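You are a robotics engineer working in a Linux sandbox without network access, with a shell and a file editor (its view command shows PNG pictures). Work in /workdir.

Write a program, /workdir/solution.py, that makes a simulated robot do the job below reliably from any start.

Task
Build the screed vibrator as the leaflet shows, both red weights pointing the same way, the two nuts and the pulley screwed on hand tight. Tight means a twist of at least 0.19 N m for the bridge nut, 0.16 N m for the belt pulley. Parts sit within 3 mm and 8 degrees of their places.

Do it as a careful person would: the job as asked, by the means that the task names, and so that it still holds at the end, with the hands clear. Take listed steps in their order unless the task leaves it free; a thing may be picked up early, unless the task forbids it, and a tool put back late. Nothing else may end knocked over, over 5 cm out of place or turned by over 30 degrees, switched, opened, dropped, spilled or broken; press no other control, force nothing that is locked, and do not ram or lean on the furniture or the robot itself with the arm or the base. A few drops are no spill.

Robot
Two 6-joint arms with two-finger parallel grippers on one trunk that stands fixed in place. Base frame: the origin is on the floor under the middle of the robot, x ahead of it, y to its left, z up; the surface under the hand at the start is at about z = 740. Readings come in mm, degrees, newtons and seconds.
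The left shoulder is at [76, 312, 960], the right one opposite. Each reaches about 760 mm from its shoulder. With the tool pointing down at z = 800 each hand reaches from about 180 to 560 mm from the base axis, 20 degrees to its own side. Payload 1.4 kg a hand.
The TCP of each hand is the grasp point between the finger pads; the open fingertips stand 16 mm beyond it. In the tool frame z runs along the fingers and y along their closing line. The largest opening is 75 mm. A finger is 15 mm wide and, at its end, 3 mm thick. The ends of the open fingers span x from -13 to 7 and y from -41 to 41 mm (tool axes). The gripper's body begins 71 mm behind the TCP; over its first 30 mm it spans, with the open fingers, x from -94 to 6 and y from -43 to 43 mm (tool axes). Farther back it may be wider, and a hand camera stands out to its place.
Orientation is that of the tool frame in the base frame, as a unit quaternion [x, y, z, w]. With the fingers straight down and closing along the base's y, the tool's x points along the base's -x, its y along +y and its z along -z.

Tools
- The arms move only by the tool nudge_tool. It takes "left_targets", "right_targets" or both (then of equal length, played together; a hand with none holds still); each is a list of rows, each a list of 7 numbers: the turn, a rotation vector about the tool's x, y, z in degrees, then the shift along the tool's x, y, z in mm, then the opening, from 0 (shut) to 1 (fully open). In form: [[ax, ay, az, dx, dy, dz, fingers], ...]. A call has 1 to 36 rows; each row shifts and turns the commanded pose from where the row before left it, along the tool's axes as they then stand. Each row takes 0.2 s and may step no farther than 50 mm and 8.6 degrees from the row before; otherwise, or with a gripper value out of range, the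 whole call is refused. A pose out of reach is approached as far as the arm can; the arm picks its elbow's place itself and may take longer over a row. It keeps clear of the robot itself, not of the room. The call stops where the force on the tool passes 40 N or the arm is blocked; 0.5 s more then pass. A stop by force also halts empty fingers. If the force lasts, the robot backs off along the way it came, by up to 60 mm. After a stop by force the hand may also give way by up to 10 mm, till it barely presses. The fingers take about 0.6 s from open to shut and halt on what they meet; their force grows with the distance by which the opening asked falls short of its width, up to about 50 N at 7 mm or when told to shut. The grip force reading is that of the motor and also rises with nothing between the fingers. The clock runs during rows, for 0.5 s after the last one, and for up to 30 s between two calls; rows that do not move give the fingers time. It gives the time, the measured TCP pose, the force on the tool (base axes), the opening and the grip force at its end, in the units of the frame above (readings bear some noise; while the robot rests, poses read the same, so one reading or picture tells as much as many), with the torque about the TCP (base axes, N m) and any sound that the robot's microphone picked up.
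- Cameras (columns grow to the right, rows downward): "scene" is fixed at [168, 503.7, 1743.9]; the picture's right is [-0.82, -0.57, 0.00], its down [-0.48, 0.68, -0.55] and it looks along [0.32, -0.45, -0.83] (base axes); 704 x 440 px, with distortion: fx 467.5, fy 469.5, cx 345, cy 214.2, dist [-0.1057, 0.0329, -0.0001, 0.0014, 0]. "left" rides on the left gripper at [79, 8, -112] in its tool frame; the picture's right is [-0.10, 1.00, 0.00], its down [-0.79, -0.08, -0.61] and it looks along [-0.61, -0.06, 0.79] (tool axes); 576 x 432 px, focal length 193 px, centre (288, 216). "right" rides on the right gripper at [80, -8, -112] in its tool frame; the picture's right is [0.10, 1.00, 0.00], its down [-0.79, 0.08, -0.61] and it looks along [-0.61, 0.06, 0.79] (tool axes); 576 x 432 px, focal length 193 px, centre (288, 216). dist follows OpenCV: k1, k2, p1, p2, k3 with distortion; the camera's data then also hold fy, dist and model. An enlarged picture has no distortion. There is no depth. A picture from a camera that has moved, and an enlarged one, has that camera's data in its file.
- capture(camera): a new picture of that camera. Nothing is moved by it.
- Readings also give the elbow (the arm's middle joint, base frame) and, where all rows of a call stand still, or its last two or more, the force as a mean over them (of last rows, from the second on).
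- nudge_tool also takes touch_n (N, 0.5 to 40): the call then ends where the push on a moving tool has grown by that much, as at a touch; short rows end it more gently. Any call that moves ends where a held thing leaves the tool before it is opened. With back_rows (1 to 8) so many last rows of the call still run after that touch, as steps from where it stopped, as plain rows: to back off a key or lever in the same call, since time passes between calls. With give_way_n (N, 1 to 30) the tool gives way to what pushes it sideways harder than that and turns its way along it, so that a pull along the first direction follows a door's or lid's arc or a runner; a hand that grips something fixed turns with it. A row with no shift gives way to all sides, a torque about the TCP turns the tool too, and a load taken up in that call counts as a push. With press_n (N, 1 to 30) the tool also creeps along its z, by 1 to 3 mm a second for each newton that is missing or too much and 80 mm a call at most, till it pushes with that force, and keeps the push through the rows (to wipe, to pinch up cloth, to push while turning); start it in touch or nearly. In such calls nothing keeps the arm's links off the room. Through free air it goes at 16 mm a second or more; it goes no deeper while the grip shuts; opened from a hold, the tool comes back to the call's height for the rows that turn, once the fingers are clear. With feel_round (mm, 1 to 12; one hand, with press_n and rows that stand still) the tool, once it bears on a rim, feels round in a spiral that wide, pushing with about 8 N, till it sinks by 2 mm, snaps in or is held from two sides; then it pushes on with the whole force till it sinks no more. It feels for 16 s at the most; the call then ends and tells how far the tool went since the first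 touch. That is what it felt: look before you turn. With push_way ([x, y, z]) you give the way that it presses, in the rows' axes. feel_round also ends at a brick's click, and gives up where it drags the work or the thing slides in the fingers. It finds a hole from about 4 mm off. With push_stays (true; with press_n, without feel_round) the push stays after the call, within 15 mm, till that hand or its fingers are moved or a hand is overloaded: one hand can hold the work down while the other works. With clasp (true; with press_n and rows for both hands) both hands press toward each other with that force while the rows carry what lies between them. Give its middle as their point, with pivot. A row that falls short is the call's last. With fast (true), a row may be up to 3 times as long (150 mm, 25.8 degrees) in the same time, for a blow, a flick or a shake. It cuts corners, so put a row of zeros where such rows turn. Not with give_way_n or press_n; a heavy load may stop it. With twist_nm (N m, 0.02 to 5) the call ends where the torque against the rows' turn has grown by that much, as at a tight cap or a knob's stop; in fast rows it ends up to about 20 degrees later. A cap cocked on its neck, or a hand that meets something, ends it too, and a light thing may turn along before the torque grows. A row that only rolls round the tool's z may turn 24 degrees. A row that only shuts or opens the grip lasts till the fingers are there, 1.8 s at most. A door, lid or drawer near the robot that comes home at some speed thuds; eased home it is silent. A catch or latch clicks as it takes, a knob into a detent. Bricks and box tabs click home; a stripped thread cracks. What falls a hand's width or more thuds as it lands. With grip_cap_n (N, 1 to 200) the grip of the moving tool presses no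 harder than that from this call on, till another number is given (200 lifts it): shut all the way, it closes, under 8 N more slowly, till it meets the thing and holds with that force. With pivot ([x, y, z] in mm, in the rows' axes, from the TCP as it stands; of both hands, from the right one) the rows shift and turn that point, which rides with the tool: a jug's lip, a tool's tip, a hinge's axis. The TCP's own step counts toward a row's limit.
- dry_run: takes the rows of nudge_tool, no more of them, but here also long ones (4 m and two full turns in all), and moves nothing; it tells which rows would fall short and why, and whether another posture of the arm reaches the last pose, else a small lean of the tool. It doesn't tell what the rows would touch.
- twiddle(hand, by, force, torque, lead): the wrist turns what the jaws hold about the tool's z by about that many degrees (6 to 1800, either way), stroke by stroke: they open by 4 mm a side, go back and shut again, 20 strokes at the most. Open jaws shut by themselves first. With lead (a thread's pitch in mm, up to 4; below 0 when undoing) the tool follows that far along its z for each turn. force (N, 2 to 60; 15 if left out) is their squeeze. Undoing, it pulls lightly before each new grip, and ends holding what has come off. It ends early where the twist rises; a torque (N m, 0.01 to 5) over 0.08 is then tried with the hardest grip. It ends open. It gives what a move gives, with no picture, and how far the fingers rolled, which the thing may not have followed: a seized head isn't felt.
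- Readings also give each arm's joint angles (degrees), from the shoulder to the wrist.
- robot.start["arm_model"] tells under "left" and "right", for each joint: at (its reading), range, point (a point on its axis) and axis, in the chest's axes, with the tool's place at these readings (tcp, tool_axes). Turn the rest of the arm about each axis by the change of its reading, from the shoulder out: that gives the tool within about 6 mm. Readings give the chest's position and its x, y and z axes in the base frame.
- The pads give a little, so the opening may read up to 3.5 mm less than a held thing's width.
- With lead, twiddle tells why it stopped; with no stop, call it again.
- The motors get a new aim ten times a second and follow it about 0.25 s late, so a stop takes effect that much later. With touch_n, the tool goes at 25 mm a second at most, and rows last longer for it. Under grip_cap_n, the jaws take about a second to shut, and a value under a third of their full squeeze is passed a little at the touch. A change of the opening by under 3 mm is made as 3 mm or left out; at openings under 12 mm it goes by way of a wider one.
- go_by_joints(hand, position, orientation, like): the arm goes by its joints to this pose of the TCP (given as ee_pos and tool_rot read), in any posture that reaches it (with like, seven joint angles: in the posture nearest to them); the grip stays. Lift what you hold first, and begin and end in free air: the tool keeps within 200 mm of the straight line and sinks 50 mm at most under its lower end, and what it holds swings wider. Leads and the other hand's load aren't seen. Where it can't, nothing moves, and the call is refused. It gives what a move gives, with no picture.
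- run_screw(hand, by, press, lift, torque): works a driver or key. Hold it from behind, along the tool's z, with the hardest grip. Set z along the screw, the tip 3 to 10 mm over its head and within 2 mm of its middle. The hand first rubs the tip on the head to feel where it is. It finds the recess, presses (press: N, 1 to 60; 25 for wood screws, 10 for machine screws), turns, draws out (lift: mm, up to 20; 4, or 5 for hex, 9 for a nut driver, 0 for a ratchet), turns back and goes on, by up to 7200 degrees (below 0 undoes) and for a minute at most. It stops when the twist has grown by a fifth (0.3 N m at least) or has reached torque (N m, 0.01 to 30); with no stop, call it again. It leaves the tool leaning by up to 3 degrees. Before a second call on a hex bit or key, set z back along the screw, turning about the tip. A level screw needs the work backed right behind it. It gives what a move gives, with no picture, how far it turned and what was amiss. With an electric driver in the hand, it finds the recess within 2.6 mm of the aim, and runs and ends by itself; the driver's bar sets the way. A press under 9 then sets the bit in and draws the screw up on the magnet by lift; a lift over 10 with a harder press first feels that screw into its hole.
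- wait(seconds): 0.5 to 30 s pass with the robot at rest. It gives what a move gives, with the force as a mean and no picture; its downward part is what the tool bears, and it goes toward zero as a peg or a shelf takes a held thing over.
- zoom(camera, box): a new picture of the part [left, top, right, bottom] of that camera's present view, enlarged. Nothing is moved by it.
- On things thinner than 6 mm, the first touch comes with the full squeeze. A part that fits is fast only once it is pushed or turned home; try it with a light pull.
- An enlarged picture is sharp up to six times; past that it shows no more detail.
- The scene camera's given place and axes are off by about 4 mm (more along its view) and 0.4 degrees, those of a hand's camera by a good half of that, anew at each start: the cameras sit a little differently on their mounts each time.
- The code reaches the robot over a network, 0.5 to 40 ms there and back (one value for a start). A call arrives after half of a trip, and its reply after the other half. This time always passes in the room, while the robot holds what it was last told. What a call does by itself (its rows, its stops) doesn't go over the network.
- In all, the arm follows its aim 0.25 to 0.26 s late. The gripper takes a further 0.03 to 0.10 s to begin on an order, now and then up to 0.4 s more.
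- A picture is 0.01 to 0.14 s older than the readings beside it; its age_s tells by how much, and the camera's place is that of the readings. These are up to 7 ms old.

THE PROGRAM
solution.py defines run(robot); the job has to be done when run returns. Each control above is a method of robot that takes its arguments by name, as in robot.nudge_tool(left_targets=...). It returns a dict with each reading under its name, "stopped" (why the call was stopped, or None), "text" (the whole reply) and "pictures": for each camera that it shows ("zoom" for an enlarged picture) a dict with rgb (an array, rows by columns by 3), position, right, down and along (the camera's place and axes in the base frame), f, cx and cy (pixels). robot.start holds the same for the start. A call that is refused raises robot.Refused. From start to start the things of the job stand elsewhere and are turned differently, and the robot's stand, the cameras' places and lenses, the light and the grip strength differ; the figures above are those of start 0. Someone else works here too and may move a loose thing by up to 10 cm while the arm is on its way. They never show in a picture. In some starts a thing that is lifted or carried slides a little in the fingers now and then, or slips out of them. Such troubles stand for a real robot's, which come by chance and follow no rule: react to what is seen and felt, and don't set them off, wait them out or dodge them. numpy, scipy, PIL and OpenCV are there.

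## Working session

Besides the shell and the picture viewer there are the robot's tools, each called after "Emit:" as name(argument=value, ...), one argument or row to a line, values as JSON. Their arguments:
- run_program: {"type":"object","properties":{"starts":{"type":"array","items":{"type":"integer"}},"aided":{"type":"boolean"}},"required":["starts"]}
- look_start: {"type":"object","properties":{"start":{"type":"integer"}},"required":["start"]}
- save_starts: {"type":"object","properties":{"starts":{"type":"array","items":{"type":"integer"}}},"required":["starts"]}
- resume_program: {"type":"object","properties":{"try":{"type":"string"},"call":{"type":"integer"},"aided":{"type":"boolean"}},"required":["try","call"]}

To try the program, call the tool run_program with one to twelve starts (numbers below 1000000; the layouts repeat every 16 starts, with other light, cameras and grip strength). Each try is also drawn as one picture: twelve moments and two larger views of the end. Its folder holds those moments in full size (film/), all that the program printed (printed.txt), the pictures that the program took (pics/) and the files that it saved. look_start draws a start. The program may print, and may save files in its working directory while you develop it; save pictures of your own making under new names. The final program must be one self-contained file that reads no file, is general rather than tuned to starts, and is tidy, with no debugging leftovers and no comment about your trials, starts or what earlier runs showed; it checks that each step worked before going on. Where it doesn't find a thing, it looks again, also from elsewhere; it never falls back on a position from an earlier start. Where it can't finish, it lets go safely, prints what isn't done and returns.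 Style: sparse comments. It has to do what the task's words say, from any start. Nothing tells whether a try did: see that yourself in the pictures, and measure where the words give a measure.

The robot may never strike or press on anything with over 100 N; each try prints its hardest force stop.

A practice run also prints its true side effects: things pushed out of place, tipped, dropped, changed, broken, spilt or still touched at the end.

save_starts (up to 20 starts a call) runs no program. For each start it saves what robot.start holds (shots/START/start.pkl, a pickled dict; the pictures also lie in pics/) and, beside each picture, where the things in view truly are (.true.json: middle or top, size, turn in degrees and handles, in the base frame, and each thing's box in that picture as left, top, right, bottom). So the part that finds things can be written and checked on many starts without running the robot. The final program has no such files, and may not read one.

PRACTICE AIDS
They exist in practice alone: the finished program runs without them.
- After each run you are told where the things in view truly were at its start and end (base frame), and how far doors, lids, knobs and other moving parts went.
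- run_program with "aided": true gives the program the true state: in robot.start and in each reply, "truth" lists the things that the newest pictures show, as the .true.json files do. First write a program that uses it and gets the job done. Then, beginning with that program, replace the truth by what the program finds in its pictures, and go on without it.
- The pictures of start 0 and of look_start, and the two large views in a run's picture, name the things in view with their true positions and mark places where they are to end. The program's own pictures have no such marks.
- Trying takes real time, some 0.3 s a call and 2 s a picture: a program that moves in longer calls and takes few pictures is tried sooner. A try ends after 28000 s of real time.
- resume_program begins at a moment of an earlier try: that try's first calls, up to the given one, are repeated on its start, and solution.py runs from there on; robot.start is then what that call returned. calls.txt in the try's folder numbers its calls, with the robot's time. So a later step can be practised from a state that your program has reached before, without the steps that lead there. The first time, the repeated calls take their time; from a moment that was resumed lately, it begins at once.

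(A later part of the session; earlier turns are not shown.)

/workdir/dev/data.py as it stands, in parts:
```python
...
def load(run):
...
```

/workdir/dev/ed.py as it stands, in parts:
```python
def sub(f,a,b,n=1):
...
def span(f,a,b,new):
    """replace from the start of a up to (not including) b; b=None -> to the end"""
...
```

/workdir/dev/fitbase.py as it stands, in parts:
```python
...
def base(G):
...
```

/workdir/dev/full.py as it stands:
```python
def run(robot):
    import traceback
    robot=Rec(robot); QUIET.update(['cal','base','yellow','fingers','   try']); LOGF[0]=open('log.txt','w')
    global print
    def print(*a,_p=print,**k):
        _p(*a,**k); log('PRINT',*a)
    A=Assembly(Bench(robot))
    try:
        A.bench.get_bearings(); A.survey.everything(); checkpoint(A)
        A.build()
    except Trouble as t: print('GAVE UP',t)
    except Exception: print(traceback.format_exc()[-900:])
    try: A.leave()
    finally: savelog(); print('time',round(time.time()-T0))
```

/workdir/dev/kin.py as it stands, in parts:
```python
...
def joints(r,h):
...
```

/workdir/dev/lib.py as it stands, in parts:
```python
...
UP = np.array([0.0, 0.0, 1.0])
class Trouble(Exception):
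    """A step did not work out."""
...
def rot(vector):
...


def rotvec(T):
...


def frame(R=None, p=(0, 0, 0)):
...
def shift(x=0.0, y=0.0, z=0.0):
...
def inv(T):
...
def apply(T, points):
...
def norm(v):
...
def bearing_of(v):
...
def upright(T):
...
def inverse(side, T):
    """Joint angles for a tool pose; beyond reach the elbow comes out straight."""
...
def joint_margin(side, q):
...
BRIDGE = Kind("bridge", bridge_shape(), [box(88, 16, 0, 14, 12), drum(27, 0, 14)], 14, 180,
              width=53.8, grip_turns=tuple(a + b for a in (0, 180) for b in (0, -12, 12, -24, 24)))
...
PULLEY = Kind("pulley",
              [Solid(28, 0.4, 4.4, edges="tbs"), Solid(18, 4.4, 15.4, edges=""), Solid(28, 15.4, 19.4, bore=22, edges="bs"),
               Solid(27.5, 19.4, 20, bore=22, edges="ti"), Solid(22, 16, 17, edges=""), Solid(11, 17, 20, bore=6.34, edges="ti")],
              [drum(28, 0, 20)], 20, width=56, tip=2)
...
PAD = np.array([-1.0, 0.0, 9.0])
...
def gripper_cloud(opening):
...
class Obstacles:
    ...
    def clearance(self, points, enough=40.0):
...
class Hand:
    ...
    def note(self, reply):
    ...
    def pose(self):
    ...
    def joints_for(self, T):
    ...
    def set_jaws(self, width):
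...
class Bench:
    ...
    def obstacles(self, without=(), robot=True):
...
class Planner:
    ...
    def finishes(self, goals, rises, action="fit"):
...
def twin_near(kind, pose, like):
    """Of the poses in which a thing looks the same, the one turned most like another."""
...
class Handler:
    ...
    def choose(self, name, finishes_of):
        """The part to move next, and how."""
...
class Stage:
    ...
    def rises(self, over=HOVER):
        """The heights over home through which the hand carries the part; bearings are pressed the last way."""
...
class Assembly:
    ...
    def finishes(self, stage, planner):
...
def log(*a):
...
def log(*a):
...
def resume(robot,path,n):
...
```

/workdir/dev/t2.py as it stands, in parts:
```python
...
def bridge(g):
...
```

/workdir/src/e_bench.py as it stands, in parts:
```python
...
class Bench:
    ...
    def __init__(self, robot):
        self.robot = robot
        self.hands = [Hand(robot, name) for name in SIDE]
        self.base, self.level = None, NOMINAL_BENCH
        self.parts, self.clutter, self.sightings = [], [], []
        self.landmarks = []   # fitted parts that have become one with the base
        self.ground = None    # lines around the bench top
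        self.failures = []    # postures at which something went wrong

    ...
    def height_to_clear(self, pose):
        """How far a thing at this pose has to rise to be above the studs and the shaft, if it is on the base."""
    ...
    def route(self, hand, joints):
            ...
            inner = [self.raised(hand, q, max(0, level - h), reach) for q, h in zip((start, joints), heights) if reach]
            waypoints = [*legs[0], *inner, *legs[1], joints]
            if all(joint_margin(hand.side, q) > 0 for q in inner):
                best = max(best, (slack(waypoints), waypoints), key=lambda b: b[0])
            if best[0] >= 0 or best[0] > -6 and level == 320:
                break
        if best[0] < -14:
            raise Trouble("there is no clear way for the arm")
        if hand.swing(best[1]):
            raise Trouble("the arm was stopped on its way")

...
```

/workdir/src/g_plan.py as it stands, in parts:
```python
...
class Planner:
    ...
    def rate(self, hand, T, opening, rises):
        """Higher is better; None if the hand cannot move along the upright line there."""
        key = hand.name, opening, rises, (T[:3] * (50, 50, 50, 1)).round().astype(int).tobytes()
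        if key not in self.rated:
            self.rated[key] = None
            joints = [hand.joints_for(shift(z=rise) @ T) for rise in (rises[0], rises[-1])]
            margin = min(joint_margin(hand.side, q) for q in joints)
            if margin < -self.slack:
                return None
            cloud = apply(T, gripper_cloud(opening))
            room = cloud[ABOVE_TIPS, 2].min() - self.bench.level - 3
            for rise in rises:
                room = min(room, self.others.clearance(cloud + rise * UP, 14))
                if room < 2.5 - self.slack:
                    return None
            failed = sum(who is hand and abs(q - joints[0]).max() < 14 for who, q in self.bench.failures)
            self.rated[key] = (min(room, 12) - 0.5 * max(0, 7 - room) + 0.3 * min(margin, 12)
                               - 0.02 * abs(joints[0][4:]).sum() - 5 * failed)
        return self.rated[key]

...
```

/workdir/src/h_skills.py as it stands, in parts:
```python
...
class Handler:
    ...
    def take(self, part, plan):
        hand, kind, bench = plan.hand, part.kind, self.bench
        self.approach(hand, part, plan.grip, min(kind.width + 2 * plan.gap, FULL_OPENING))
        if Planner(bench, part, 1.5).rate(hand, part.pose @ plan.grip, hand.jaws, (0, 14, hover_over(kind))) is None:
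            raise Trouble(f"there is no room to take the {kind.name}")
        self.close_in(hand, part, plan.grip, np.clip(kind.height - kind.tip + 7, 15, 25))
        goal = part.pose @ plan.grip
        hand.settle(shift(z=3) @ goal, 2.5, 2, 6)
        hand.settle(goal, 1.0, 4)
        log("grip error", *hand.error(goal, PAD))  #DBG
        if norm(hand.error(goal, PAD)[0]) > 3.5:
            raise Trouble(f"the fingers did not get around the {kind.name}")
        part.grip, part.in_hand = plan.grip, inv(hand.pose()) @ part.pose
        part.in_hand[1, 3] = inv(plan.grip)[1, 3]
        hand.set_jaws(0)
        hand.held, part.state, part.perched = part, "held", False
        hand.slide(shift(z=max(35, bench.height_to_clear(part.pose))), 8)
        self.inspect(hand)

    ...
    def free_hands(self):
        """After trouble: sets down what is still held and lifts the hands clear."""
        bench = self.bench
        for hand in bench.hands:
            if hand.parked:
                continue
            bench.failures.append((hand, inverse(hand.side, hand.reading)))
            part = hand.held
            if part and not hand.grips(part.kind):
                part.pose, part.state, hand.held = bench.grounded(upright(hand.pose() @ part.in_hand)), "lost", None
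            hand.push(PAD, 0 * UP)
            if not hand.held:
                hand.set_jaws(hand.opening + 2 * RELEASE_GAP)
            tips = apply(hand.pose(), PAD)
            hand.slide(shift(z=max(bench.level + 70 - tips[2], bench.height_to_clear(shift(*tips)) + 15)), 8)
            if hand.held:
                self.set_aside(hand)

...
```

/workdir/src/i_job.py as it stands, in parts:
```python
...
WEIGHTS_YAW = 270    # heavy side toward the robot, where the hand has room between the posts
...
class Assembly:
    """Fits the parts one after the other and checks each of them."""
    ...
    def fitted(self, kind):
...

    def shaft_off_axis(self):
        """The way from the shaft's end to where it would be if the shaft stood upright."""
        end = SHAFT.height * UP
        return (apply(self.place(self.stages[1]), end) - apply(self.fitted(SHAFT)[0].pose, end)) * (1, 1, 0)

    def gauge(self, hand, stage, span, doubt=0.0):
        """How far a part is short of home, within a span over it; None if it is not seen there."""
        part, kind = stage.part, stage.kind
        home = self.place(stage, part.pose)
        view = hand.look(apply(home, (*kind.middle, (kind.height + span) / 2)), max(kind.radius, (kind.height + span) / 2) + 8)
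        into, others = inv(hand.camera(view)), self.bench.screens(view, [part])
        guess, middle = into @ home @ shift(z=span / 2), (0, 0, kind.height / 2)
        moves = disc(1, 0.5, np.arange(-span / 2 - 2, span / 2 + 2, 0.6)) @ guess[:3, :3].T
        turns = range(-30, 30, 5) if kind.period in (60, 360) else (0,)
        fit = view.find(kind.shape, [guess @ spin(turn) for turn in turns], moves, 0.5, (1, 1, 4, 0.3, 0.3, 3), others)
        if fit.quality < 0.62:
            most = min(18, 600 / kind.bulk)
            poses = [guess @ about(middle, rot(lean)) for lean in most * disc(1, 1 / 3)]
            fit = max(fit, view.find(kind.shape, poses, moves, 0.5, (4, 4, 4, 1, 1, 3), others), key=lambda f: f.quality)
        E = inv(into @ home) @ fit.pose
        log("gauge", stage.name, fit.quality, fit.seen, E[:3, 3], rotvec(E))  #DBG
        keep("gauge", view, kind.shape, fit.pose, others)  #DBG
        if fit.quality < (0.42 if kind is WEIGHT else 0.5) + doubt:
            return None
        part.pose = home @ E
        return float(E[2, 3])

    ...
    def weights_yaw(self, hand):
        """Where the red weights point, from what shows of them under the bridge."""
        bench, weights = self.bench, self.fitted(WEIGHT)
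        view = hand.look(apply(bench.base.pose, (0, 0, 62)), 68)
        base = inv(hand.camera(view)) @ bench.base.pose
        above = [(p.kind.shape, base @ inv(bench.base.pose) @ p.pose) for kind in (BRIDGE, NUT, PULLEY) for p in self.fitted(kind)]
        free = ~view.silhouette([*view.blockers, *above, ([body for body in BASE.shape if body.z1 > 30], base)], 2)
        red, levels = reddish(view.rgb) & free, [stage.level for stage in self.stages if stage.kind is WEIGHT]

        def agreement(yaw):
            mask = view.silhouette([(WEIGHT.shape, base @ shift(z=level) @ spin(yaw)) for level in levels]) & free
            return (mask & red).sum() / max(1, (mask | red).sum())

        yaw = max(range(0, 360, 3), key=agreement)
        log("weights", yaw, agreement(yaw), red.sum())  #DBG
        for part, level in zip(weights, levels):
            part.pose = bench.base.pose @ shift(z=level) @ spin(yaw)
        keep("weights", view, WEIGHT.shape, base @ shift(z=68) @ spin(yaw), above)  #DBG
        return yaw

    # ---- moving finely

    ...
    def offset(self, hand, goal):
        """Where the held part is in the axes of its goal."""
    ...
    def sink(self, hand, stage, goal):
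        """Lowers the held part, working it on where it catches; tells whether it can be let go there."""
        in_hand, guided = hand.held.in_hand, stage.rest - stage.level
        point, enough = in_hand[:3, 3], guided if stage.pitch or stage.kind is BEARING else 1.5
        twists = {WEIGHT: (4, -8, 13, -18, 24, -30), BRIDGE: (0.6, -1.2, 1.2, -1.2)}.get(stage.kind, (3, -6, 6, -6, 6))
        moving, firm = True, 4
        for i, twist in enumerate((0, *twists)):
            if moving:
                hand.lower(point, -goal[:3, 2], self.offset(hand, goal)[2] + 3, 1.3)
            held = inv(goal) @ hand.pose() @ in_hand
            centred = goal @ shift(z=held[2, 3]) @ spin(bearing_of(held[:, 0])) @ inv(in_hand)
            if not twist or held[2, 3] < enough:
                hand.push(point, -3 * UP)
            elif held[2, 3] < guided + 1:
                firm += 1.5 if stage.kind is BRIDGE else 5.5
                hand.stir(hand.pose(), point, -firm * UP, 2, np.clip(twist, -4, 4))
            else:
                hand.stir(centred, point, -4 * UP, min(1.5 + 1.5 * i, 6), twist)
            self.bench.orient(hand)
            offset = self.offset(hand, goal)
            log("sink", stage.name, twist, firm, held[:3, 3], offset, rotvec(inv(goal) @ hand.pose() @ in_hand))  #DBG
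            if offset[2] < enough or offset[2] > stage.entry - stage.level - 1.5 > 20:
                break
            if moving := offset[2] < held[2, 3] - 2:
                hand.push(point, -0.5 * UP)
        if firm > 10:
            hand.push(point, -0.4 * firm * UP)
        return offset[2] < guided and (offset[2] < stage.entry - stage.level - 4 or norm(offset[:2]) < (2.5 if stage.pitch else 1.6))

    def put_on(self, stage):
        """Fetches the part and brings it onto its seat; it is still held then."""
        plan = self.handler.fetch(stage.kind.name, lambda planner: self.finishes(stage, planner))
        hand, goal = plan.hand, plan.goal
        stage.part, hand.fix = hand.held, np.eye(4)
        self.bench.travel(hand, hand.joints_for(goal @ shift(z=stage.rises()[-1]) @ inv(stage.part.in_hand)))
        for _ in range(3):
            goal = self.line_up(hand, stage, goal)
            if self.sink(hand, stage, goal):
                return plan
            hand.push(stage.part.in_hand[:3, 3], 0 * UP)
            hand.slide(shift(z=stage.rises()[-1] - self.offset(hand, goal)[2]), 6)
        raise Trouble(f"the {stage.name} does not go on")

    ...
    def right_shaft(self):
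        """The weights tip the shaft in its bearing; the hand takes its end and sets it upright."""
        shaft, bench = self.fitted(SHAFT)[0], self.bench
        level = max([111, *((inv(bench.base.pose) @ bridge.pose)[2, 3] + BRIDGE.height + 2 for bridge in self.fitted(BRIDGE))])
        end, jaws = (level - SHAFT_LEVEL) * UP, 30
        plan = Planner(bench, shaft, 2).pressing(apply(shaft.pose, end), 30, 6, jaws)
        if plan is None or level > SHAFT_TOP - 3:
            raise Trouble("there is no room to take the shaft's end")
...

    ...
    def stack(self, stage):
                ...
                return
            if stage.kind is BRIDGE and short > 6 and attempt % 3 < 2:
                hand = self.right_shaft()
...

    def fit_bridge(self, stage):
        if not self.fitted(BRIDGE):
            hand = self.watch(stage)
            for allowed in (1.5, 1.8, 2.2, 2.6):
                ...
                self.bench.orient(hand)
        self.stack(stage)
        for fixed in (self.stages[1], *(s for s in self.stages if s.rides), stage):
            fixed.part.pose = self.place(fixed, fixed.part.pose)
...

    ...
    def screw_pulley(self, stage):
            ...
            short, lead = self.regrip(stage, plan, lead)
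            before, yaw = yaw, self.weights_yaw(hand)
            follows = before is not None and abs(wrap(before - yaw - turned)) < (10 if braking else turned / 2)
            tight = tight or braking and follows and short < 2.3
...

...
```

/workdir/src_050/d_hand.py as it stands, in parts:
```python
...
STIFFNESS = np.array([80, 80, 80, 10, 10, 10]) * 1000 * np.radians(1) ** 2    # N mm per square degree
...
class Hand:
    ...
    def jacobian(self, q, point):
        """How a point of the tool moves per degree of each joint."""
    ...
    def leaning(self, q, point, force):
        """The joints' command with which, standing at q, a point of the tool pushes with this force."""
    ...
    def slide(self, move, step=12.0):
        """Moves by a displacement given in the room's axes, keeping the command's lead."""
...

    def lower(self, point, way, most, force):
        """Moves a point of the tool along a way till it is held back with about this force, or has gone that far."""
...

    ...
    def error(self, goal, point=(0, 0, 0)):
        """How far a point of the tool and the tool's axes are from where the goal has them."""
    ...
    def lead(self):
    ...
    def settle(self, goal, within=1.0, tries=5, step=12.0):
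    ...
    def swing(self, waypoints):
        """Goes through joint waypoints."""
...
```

```bash
cd /workdir/dev; cat > t27.py <<'EOF'
from off import *
A=resume(None,'../runs/051_start49',9); b=A.bench; st=A.stages[9]
part,plan=A.handler.choose('pulley',lambda p:A.finishes(st,p))
h=plan.hand; print(h.name,plan.stroke,h.fix[:3,3],rotvec(h.fix),h.offsets)
for r in st.rises(): 
    q=h.joints_for(shift(z=r)@plan.goal@plan.grip); print(r,q,joint_margin(h.side,q))
C=pickle.load(open('../runs/051_start49/log.pkl','rb'))
for i in (1611,1612,1615): 
    n,k,r=C[i]
    if 'right_ee_pos' in r: h.note(r); print(n,inverse(h.side,h.reading))
EOF
python3 t27.py; grep -A2 -E "^\[161[2-7] " ../runs/051_start49/log.txt | grep orient | cut -c1-150; for d in ../runs/051_*; do grep -h -B3 "cannot be fitted" $d/log.txt | head -4 | cut -c1-150; done | sed -n 1,8p
```

```text
right 120 [-7.22 -6.72  3.47] [-0.28  0.5   0.15] [-1.92  0.35  0.21  2.3   1.5  -2.66]
0.0 [ 16.65  58.19  42.93  62.   -27.53 -58.51] 9.46737492946017
18.25 [ 16.65  58.79  37.64  66.69 -27.54 -58.52] 6.821076960992368
36.5 [ 16.64  60.62  29.92  72.59 -27.54 -58.52] 2.9620393501631828
nudge_tool [ 16.51  64.27  20.12  76.42 -26.87 -58.88]
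wait [ 16.51  65.19  21.55  76.52 -26.95 -58.74]
[1616 1848s] orient 0.7 0.37 [8.04 5.23 4.08] [ 0.26 -0.28  0.28]
[775 947s] swinging 2.82 0.47
[777 948s] orient 0.64 0.29 [4.18 5.95 2.78] [ 0.24  0.06 -0.02]
[778 949s] held bridge 0.85 0.89 [-0.6   0.14 -2.35] [-0.25  0.57 -0.79] 53.0
[778 949s] PRINT bridge: the bridge cannot be fitted as it sits in the fingers
[1614 1846s] swinging 6.66 1.11
[1616 1848s] orient 0.7 0.37 [8.04 5.23 4.08] [ 0.26 -0.28  0.28]
[1617 1849s] held pulley 0.86 0.96 [ 0.11 -0.03  0.04] [-0.07 -0.67  0.  ] 55.1
[1617 1849s] PRINT pulley: the pulley cannot be fitted as it sits in the fingers
```

```bash
cd /workdir/dev; cat >> t27.py <<'EOF'
B=b.base.pose; print(B[:3,3],bearing_of(B[:,0]))
h.fix=B@inv(frame(rot((0.26,-0.28,0.28)),(8.04,5.23,4.08)))@inv(B)
print(h.pose()[:3,3], (shift(z=36.5)@plan.goal@plan.grip)[:3,3], h.angles)
ih=twin_near(PULLEY,inv(plan.grip)@frame(rot((-.76,-.28,0)),(-.5,0,0)),inv(h.pose())@plan.goal)
for r in st.rises(10): 
    T=shift(z=r)@plan.goal@inv(ih); q=h.joints_for(T); print(r,q,joint_margin(h.side,q), b.obstacles([part]).clearance(apply(T,gripper_cloud(65))))
EOF
python3 t27.py | tail -4; for d in ../runs/051_*; do grep -h -A1 -E "^\[[0-9]+ [0-9]+s\] (held)" $d/log.txt | grep orient ; done | sed -E 's/\[ +/[/g; s/ +/ /g' | awk '{gsub(/[\[\]]/,""); d=sqrt($6*$6+$7*$7+$8*$8); print d}' | sort -n | awk '{a[NR]=$1} END {print NR, a[int(NR*.5)], a[int(NR*.9)], a[int(NR*.97)], a[NR]}'
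```

```text
[ 568.84 -122.28  740.16] -2.1320124121253086
[ 565.1  -132.47  897.71] [ 567.86 -127.43  903.96] [16.5, 65.6, 0.0, 20.9, 76.9, 63.1, -58.8]
0.0 [ 16.8   66.45  26.1   71.47 -27.58 -58.25] 1.0493779791320446 8.65759060187281
21.5 [ 16.8   70.31  13.56  80.16 -27.59 -58.26] -5.222464240911049 26.64426196922555
276 1.44184 2.47617 2.82237 3.4977
```

```bash
cd /workdir; awk '/DONE 9/{f=1} f' runs/051_start45/log.txt | grep -E "stroke|weights|gauge|stopped|PRINT|plan|REACH" | sed -E 's/\[ +/[/g; s/ +/ /g' | awk '{ if ($3=="stroke") printf "s%s/%s,T%s ", $5,$6,$9; else if ($3=="weights") printf "w%s(%s) ", $4,$5; else if ($3=="gauge") printf "g%s ", $9; else printf "\n{%s}\n", substr($0,1,130) } END {print ""}'; echo;  awk '/DONE 1 /{f=1} /DONE 2/{f=0} f' runs/051_start44/log.txt | grep -E "plan|grip|held|PRINT|sight|put" | sed -E 's/\[ +/[/g; s/ +/ /g' | cut -c1-130
```

```text
{[1332 1812s] plan pulley [612.67 -387.44] right fit 23.53 gap 7.0 tilt 29.0 to [524.09 -40.78] 120}
s120/118.97,T0.05 g4.85] g5.04] w306(0.76) s120/118.84,T0.18 g4.61] w315(0.74) s120/118.96,T0.1 g4.07] w315(0.74) s120/118.87,T0.08 g3.58] w306(0.76) s120/118.47,T0.09 g2.95] w312(0.73) s120/118.92,T0.05 g2.66] w315(0.69) s120/119.25,T-0.02 g2.06] w315(0.73) s120/119.02,T0.04 g1.66] w312(0.67) s120/118.71,T0.07 g1.09] w315(0.69) s120/118.77,T0.15 g0.56] w315(0.67) s120/118.63,T0.07 g0.22] w312(0.66) s120/118.53,T0.2 g-0.24] w330(0.64) s120/118.63,T0.08 g-0.06] w144(0.96) s120/118.78,T0.16 g-0.19] w27(0.94) s55/52.84,T0.41 g-0.38] w354(0.76) s55/53.32,T0.32 g-0.29] w312(0.82) s55/53.35,T0.41 g-0.21] w336(0.55) s55/53.33,T0.31 g-0.3 w0(0.0) s55/53.19,T0.29 g-0.32] w147(0.94) s55/52.99,T0.36 g-0.32] w93(0.98) s120/118.94,T0.17 g-0.17] w336(0.75) s66/64.63,T0.11 g-0.27] w309(0.74) s39/37.76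,T0.2 g-0.31] w237(0.55) s120/118.25,T0.13 g-0.15] w111(0.95) s120/119.08,T0.07 g-0.09] w0(0.81) s90/88.64,T0.11 g-0.28] w312(0.73) s42/40.61,T0.1 g-0.34] w231(0.53) s120/118.6,T0.13 g-0.2 w105(0.96) s120/119.02,T0.27 g-0.23] w351(0.65) s81/79.46,T0.13 g-0.21] w312(0.75) s42/40.45,T0.09 g-0.27] w231(0.54) s120/118.72,T0.15 g-0.1 w108(0.96) s120/118.94,T0.05 g-0.25] w354(0.71) s84/82.67,T0.15 g-0.15] w312(0.75) s42/40.84,T0.06 g-0.29] w231(0.55) s120/118.57,T0.1 g-0.23] w108(0.96) s120/118.84,T0.09 g-0.02] w351(0.64) s81/79.66,T0.09 g-0.29] w312(0.73) s42/40.86,T0.12 g-0.26] w234(0.53) s120/118.75,T-0.01 g-0.32] w108(0.96) s120/118.67,T0.04 
{[1827 2882s] PRINT pulley: the pulley does not come tight}
g-0.45] g-0.31] w354(0.91) s90/88.33,T0.15 g-0.33] w270(0.68) s55/53.19,T0.39 g-0.55] w216(0.9) s90/88.58,T0.1 g-0.24] w123(0.89) s90/88.39,T0.1 g-0.57] w36(0.93) s90/88.28,T0.13 g-0.54] w327(0.9) s57/55.46,T0.12 g-0.35] w255(0.67) s90/88.3,T0.11 g-0.44] w159(0.85) s90/88.76,T0.06 g-0.42] w72(0.95) s90/88.93,T0.07 g-0.4 w348(0.94) s78/76.39,T0.12 g-0.55] w273(0.66) 
{[1964 3141s] PRINT c10 1964}

{[1965 3144s] PRINT time 3144}


[182 311s] plan shaft [596.06 421.48] left fit 30.04 gap 7.0 tilt 29.0 to [523.53 -31.9 ] 0.0
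[186 318s] sight shaft 13 0.88 1.0 [-0.64 1.21 -4.6 ]
[200 326s] sight shaft 6 0.87 1.0 [-0.48 -0.35 -0.11]
[215 334s] grip error [2.33 0.38 4.71] [0.04 -0.41 -0.09]
[215 334s] PRINT shaft: the fingers did not get around the shaft
[218 335s] plan shaft [596.06 421.48] left fit 28.62 gap 7.0 tilt 29.0 to [523.53 -31.9 ] 0.0
[222 339s] sight shaft 13 0.87 1.0 [1.86 2.47 -3.76]
[236 346s] sight shaft 6 0.88 1.0 [-1.3 -0.87 -1.04]
[259 358s] grip error [1.99 0.49 6.23] [0.2 -0.47 0.13]
[259 358s] PRINT shaft: the fingers did not get around the shaft
[262 360s] plan shaft [596.06 421.48] left fit 25.06 gap 7.0 tilt 29.0 to [523.53 -31.9 ] 0.0
[265 362s] sight shaft 13 0.89 1.0 [-0.31 0.02 -3.96]
[272 366s] sight shaft 6 0.87 1.0 [-0.56 0.27 -0.58]
[296 379s] grip error [-0.73 0.01 -0.69] [-0.02 0.17 -0.18]
[300 383s] held shaft 0.35 0.76 [-0.93 1.92 0.46] [1.78 0.28 0.47] 15.6
[300 383s] PRINT shaft: the shaft sits askew in the fingers
[305 389s] held shaft 0.31 0.76 [-0.91 1.86 0.71] [1.71 -0.08 0.52] 15.6
[316 398s] put down shaft [401.09 481.47 741.04] 29.82
[317 400s] plan shaft [401.09 481.47] left fit 30.31 gap 7.0 tilt 29.0 to [523.53 -31.9 ] 0.0
[320 402s] sight shaft 13 0.47 1.0 [-18.11 -8.04 1.76]
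[321 403s] sight shaft 40 0.88 1.0 [-18.63 -8.86 -3.48]
[330 408s] sight shaft 6 0.86 1.0 [-0.22 -0.15 0.32]
[340 414s] grip error [-0.32 -0.29 0.65] [-0.08 0.03 -0.08]
[344 417s] held shaft 0.77 0.87 [0.45 -0.24 -0.18] [0. 0.66 1.08] 18.6
[348 424s] held shaft 0.79 0.87 [-0.11 -0.02 0.05] [-0.02 0.02 -0.03] 18.6
[359 435s] held shaft 0.78 0.88 [-0.01 0.05 0.02] [0.04 -0.01 0.16] 18.6
[380 477s] PRINT c2 380
```

```bash
cd /workdir; cat > /tmp/e4.py <<'EOF'
import sys; sys.path.insert(0,'/workdir/dev')
from ed import *
J='src/i_job.py'; G='src/g_plan.py'; H='src/h_skills.py'; F='src/f_survey.py'; E='src/e_bench.py'; D='src/d_hand.py'
span(J,"        if not self.fitted(BRIDGE):\n            hand = self.watch","        self.stack(stage)\n        for fixed","")
span(J,"    def shaft_off_axis(self):","    def gauge(self","")
sub(J,"short > 6 and attempt % 3 < 2","short > 3.5 and attempt % 3 < 2")
sub(J,'"""The weights tip the shaft in its bearing; the hand takes its end and sets it upright."""','"""The weights tip the shaft in its bearing; the hand sets it upright by its end, so that the bridge drops home."""')
sub(J,'''        level = max([111, *((inv(bench.base.pose) @ bridge.pose)[2, 3] + BRIDGE.height + 2 for bridge in self.fitted(BRIDGE))])
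''','''        level = max(111, (inv(bench.base.pose) @ self.fitted(BRIDGE)[0].pose)[2, 3] + BRIDGE.height + 2)
''')
sub(J,"BRIDGE: (0.6, -1.2, 1.2, -1.2)}","BRIDGE: (0.6, -1.2, 1.2)}")
# lifting and carrying
sub(D,'''    def lower(self, point''','''    def lift(self, height):
        """Rises by that much, making up for the sag under a load."""
        self.settle(shift(z=height) @ self.pose(), 7, 3, 8)

    def load(self):
        """The weight that explains how far the tool hangs under its command."""
        J = self.jacobian(inverse(self.side, self.reading), PAD)[2]
        return float(np.clip(J @ self.lead() / (J @ (J / STIFFNESS)), 0, 6))

    def lower(self, point''')
sub(H,"        hand.slide(shift(z=max(35, bench.height_to_clear(part.pose))), 8)\n","        hand.lift(max(28, bench.height_to_clear(part.pose)))\n")
sub(H,"            hand.slide(shift(z=max(bench.level + 70 - tips[2], bench.height_to_clear(shift(*tips)) + 15)), 8)\n",
      "            hand.lift(max(bench.level + 70 - tips[2], bench.height_to_clear(shift(*tips)) + 15))\n")
sub(J,"            hand.slide(shift(z=stage.rises()[-1] - self.offset(hand, goal)[2]), 6)\n","            hand.lift(stage.rises()[-1] - self.offset(hand, goal)[2])\n")
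sub(E,'''        if hand.swing(best[1]):
''','''        load = hand.load() if hand.held else 0
        log("route", level, reach, best[0], "load", load)  #DBG
        if hand.swing([hand.leaning(q, PAD, load * UP) for q in best[1]]):
''')
# failures and reach
sub(E,"self.failures = []    # postures at which something went wrong","self.failures = []    # hand poses at which something went wrong")
sub(H,"bench.failures.append((hand, inverse(hand.side, hand.reading)))","bench.failures.append((hand, hand.pose()))")
span(G,"            failed = sum(","        return self.rated[key]",'''            failed = sum(max(0, 1 - norm(rotvec(inv(at) @ T)) / 22) for who, at in self.bench.failures
                         if who is hand and norm((at - T)[:2, 3]) < 50)
            self.rated[key] = (min(room, 12) - 0.5 * max(0, 7 - room) + 0.3 * min(margin, 12) - 0.3 * max(0, 40 - joints[1][2])
                               - 0.02 * abs(joints[0][4:]).sum() - 8 * failed)
''')
# grip tolerance
sub(H,'''        if norm(hand.error(goal, PAD)[0]) > 3.5:
''','''        miss = hand.error(goal, PAD)[0]
        if norm(miss[:2]) > 3.5 or not -3.2 < miss[2] < 8:
''')
# weights' direction
sub(J,'"""Where the red weights point, from what shows of them under the bridge."""','"""Where the red weights point, from what shows of them under the bridge, and how well that agrees."""')
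sub(J,'''        return yaw

    # ---- moving finely''','''        return yaw, agreement(yaw)

    # ---- moving finely''')
sub(J,'''            before, yaw = yaw, self.weights_yaw(hand)
''','''            before, (yaw, agreement) = yaw, self.weights_yaw(hand)
            if tight and agreement < 0.85:
                yaw = before - turned
''')
EOF
python3 /tmp/e4.py && python3 build.py full && cd dev && python3 t11.py | cut -c1-200; grep -n "def screw_pulley" -A26 ../src/i_job.py
```

```text
 0  | lf21 p13 | lf30  | lf29  | lf21  | rm58 lf30  | lm54 lf31 p7 | rf19  | rf19/120  | lf21/120  | rm54 lf24/120  4s
 1  | rf21 p12 | lm61 rf31  | rf27  | rd15 rm41 rf20  | rm56 rf28  | rf29 p6 | rf23  | lm50 rf19/120  | lm39 rf9/60  | rf22/120  5s
 2  | lf21 p14 | lf29  | rm57 lf29  | lf21  | rm49 lf29  | lf31 p8 | lm43 lf24  | lf20/120  | lf17/120  | lf25/120  4s
 3  | rf18 p14 | rf30  | rf22  | rf21  | rm56 rf28  | rf26 p8 | rf24  | lm52 rf21/120  | lm36 rf19/120  | rf25/120  4s
 4  | lf21 p13 | lm55 lf31  | rm57 lf29  | lf20  | rm47 rf26  | lf25 p7 | rf19  | rf16/120  | lf21/120  | lf15/120  3s
 5  | lf21 p14 | lf31  | lf26  | lf20  | lm54 lf28  | lf29 p8 | ld22 lf20  | lf20/120  | lf9/120  | lm41 lf26/120  5s
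 6  | rf20 p14 | ldweight24 lm14 rf30  | rf28  | rf21  | rf28  | lm62 rf31 p8 | rm49 rf23  | rf18/120  | lm31 rf17/120  | rf25/120  5s
 7  | lf21 p13 | lf31  | rm56 rf28  | lf13  | rm45 lf30  | lf31 p7 | rf21  | lm49 rf18/120  | lf20/120  | rm54 lf23/120  5s
 8  | lf21 p12 | lf30  | lf27  | lf15  | rm58 lf28  | lf27 p6 | rf18  | rf19/120  | lf19/120  | rf21/120  3s
 9  | lf17 p14 | rf30  | rf27  | lm52 rf21  | rf28  | rf21 p8 | rd21 rm37 rf25  | rf21/120  | rf17/120  | rf25/120  4s
10  | rf19 p13 | rf31  | rf26  | rf21  | rd12 rf26  | lm47 rf31 p8 | rf23  | rf21/120  | rf18/120  | rf25/120  4s
11  | lf21 p14 | lf30  | lf20  | lf21  | rm58 lf30  | lf30 p8 | rm54 lf23  | lf20/120  | ld18 lf20/120  | lf21/120  4s
12  | rf21 p13 | lf30  | rf27  | lf18  | lm40 rf29  | lf30 p7 | rf23  | lm51 rf20/120  | lf18/120  | rf22/120  3s
13  | rf21 p12 | lf27  | rf27  | lf16  | rm55 rf30  | rf30 p6 | rf23  | lm50 rf20/120  | ld18 lf18/120  | rf23/120  4s
14  | lf21 p13 | lf31  | rf28  | lf12  | rf26  | lf29 p7 | rf15  | lm48 rf17/120  | lf20/120  | rm54 lf23/120  4s
15  | lf21 p14 | lf31  | lf29  | lf20  | lm55 lf28  | ld12 lf30 p8 | lf24  | lf19/120  | lf7/120  | lm49 lf26/120  5s
421:    def screw_pulley(self, stage):
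422-        """The shaft turns freely, so the last strokes brake it by bearing on it."""
423-        plan, lead = self.start_thread(stage), None
424-        hand, yaw, turned, braking, tight = plan.hand, None, 0, False, False
425-        for _ in range(int(4800 / plan.stroke)):
426-            short, lead = self.regrip(stage, plan, lead)
427-            before, (yaw, agreement) = yaw, self.weights_yaw(hand)
428-            if tight and agreement < 0.85:
429-                yaw = before - turned
430-            follows = before is not None and abs(wrap(before - yaw - turned)) < (10 if braking else turned / 2)
431-            tight = tight or braking and follows and short < 2.3
432-            braking = braking or follows
433-            to_go = (yaw - WEIGHTS_YAW + 4) % 360 - 4
434-            if tight and to_go < 5:
435-                return self.back_off(hand)
436-            if tight:
437-                turned, _ = self.stroke(stage, hand, min(to_go, plan.stroke), step=5)
438-            elif braking:
439-                turned, _ = self.stroke(stage, hand, 55, down=22, aside=20, step=4)
440-            else:
441-                turned, _ = self.stroke(stage, hand, plan.stroke, down=1)
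442-        raise Trouble(f"the {stage.name} does not come tight")
443-
444-    def search_place(self, stage, part):
445-        """A part that was lost over its place may have fallen onto it."""
446-        stage.part, part.pose = part, min(self.goals(stage), key=lambda T: norm(rotvec(inv(part.pose) @ T)))
447-        for hand in self.survey.views_of(part):
```

```bash
cd /workdir; python3 - <<'EOF'
import sys; sys.path.insert(0,'/workdir/dev')
from ed import *
sub('src/i_job.py',"to_go = (yaw - WEIGHTS_YAW + 4) % 360 - 4","to_go = (yaw - WEIGHTS_YAW + 7) % 360 - 7")
EOF
cat > dev/drop.py <<'EOF'
START=int(os.getcwd().split('start')[-1]) if 'start' in os.getcwd() else 0
PLANS={0:{0:'A',3:'C',7:'B'},1:{0:'C',2:'A',9:'A'},2:{1:'A',5:'A',8:'C'},3:{0:'B',4:'A',6:'A'},4:{1:'B',3:'A',7:'A'},5:{2:'C',5:'B',9:'B'},
       6:{1:'C',4:'B',8:'A'},7:{2:'B',5:'C',9:'C'},8:{3:'B',6:'B',7:'C'},9:{0:'A',4:'C',6:'C'},10:{0:'C',5:'A',7:'A'},11:{3:'C',6:'A',9:'A'}}[START%12]
_line_up=Assembly.line_up
def line_up(self,hand,stage,goal):
    mode=PLANS.pop(self.stages.index(stage),None)
    if not mode: return _line_up(self,hand,stage,goal)
    if mode=='B': _line_up(self,hand,stage,goal)
    if mode=='C': hand.slide(shift(*(self.bench.base.pose[:3,:3]@(-26,18,0))))
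    part,hand.held=hand.held,None
    print('DROP',stage.name,mode)
    hand.set_jaws(part.kind.width+12); hand.set_jaws(0); hand.held=part
    raise Trouble('test drop')
Assembly.line_up=line_up
_checkpoint=checkpoint
def checkpoint(A):
    _checkpoint(A)
    if not PLANS: raise Trouble('test over')
EOF
cat dev/full.py >> dev/drop.py; python3 build.py drop
```

```text
(no output)
```

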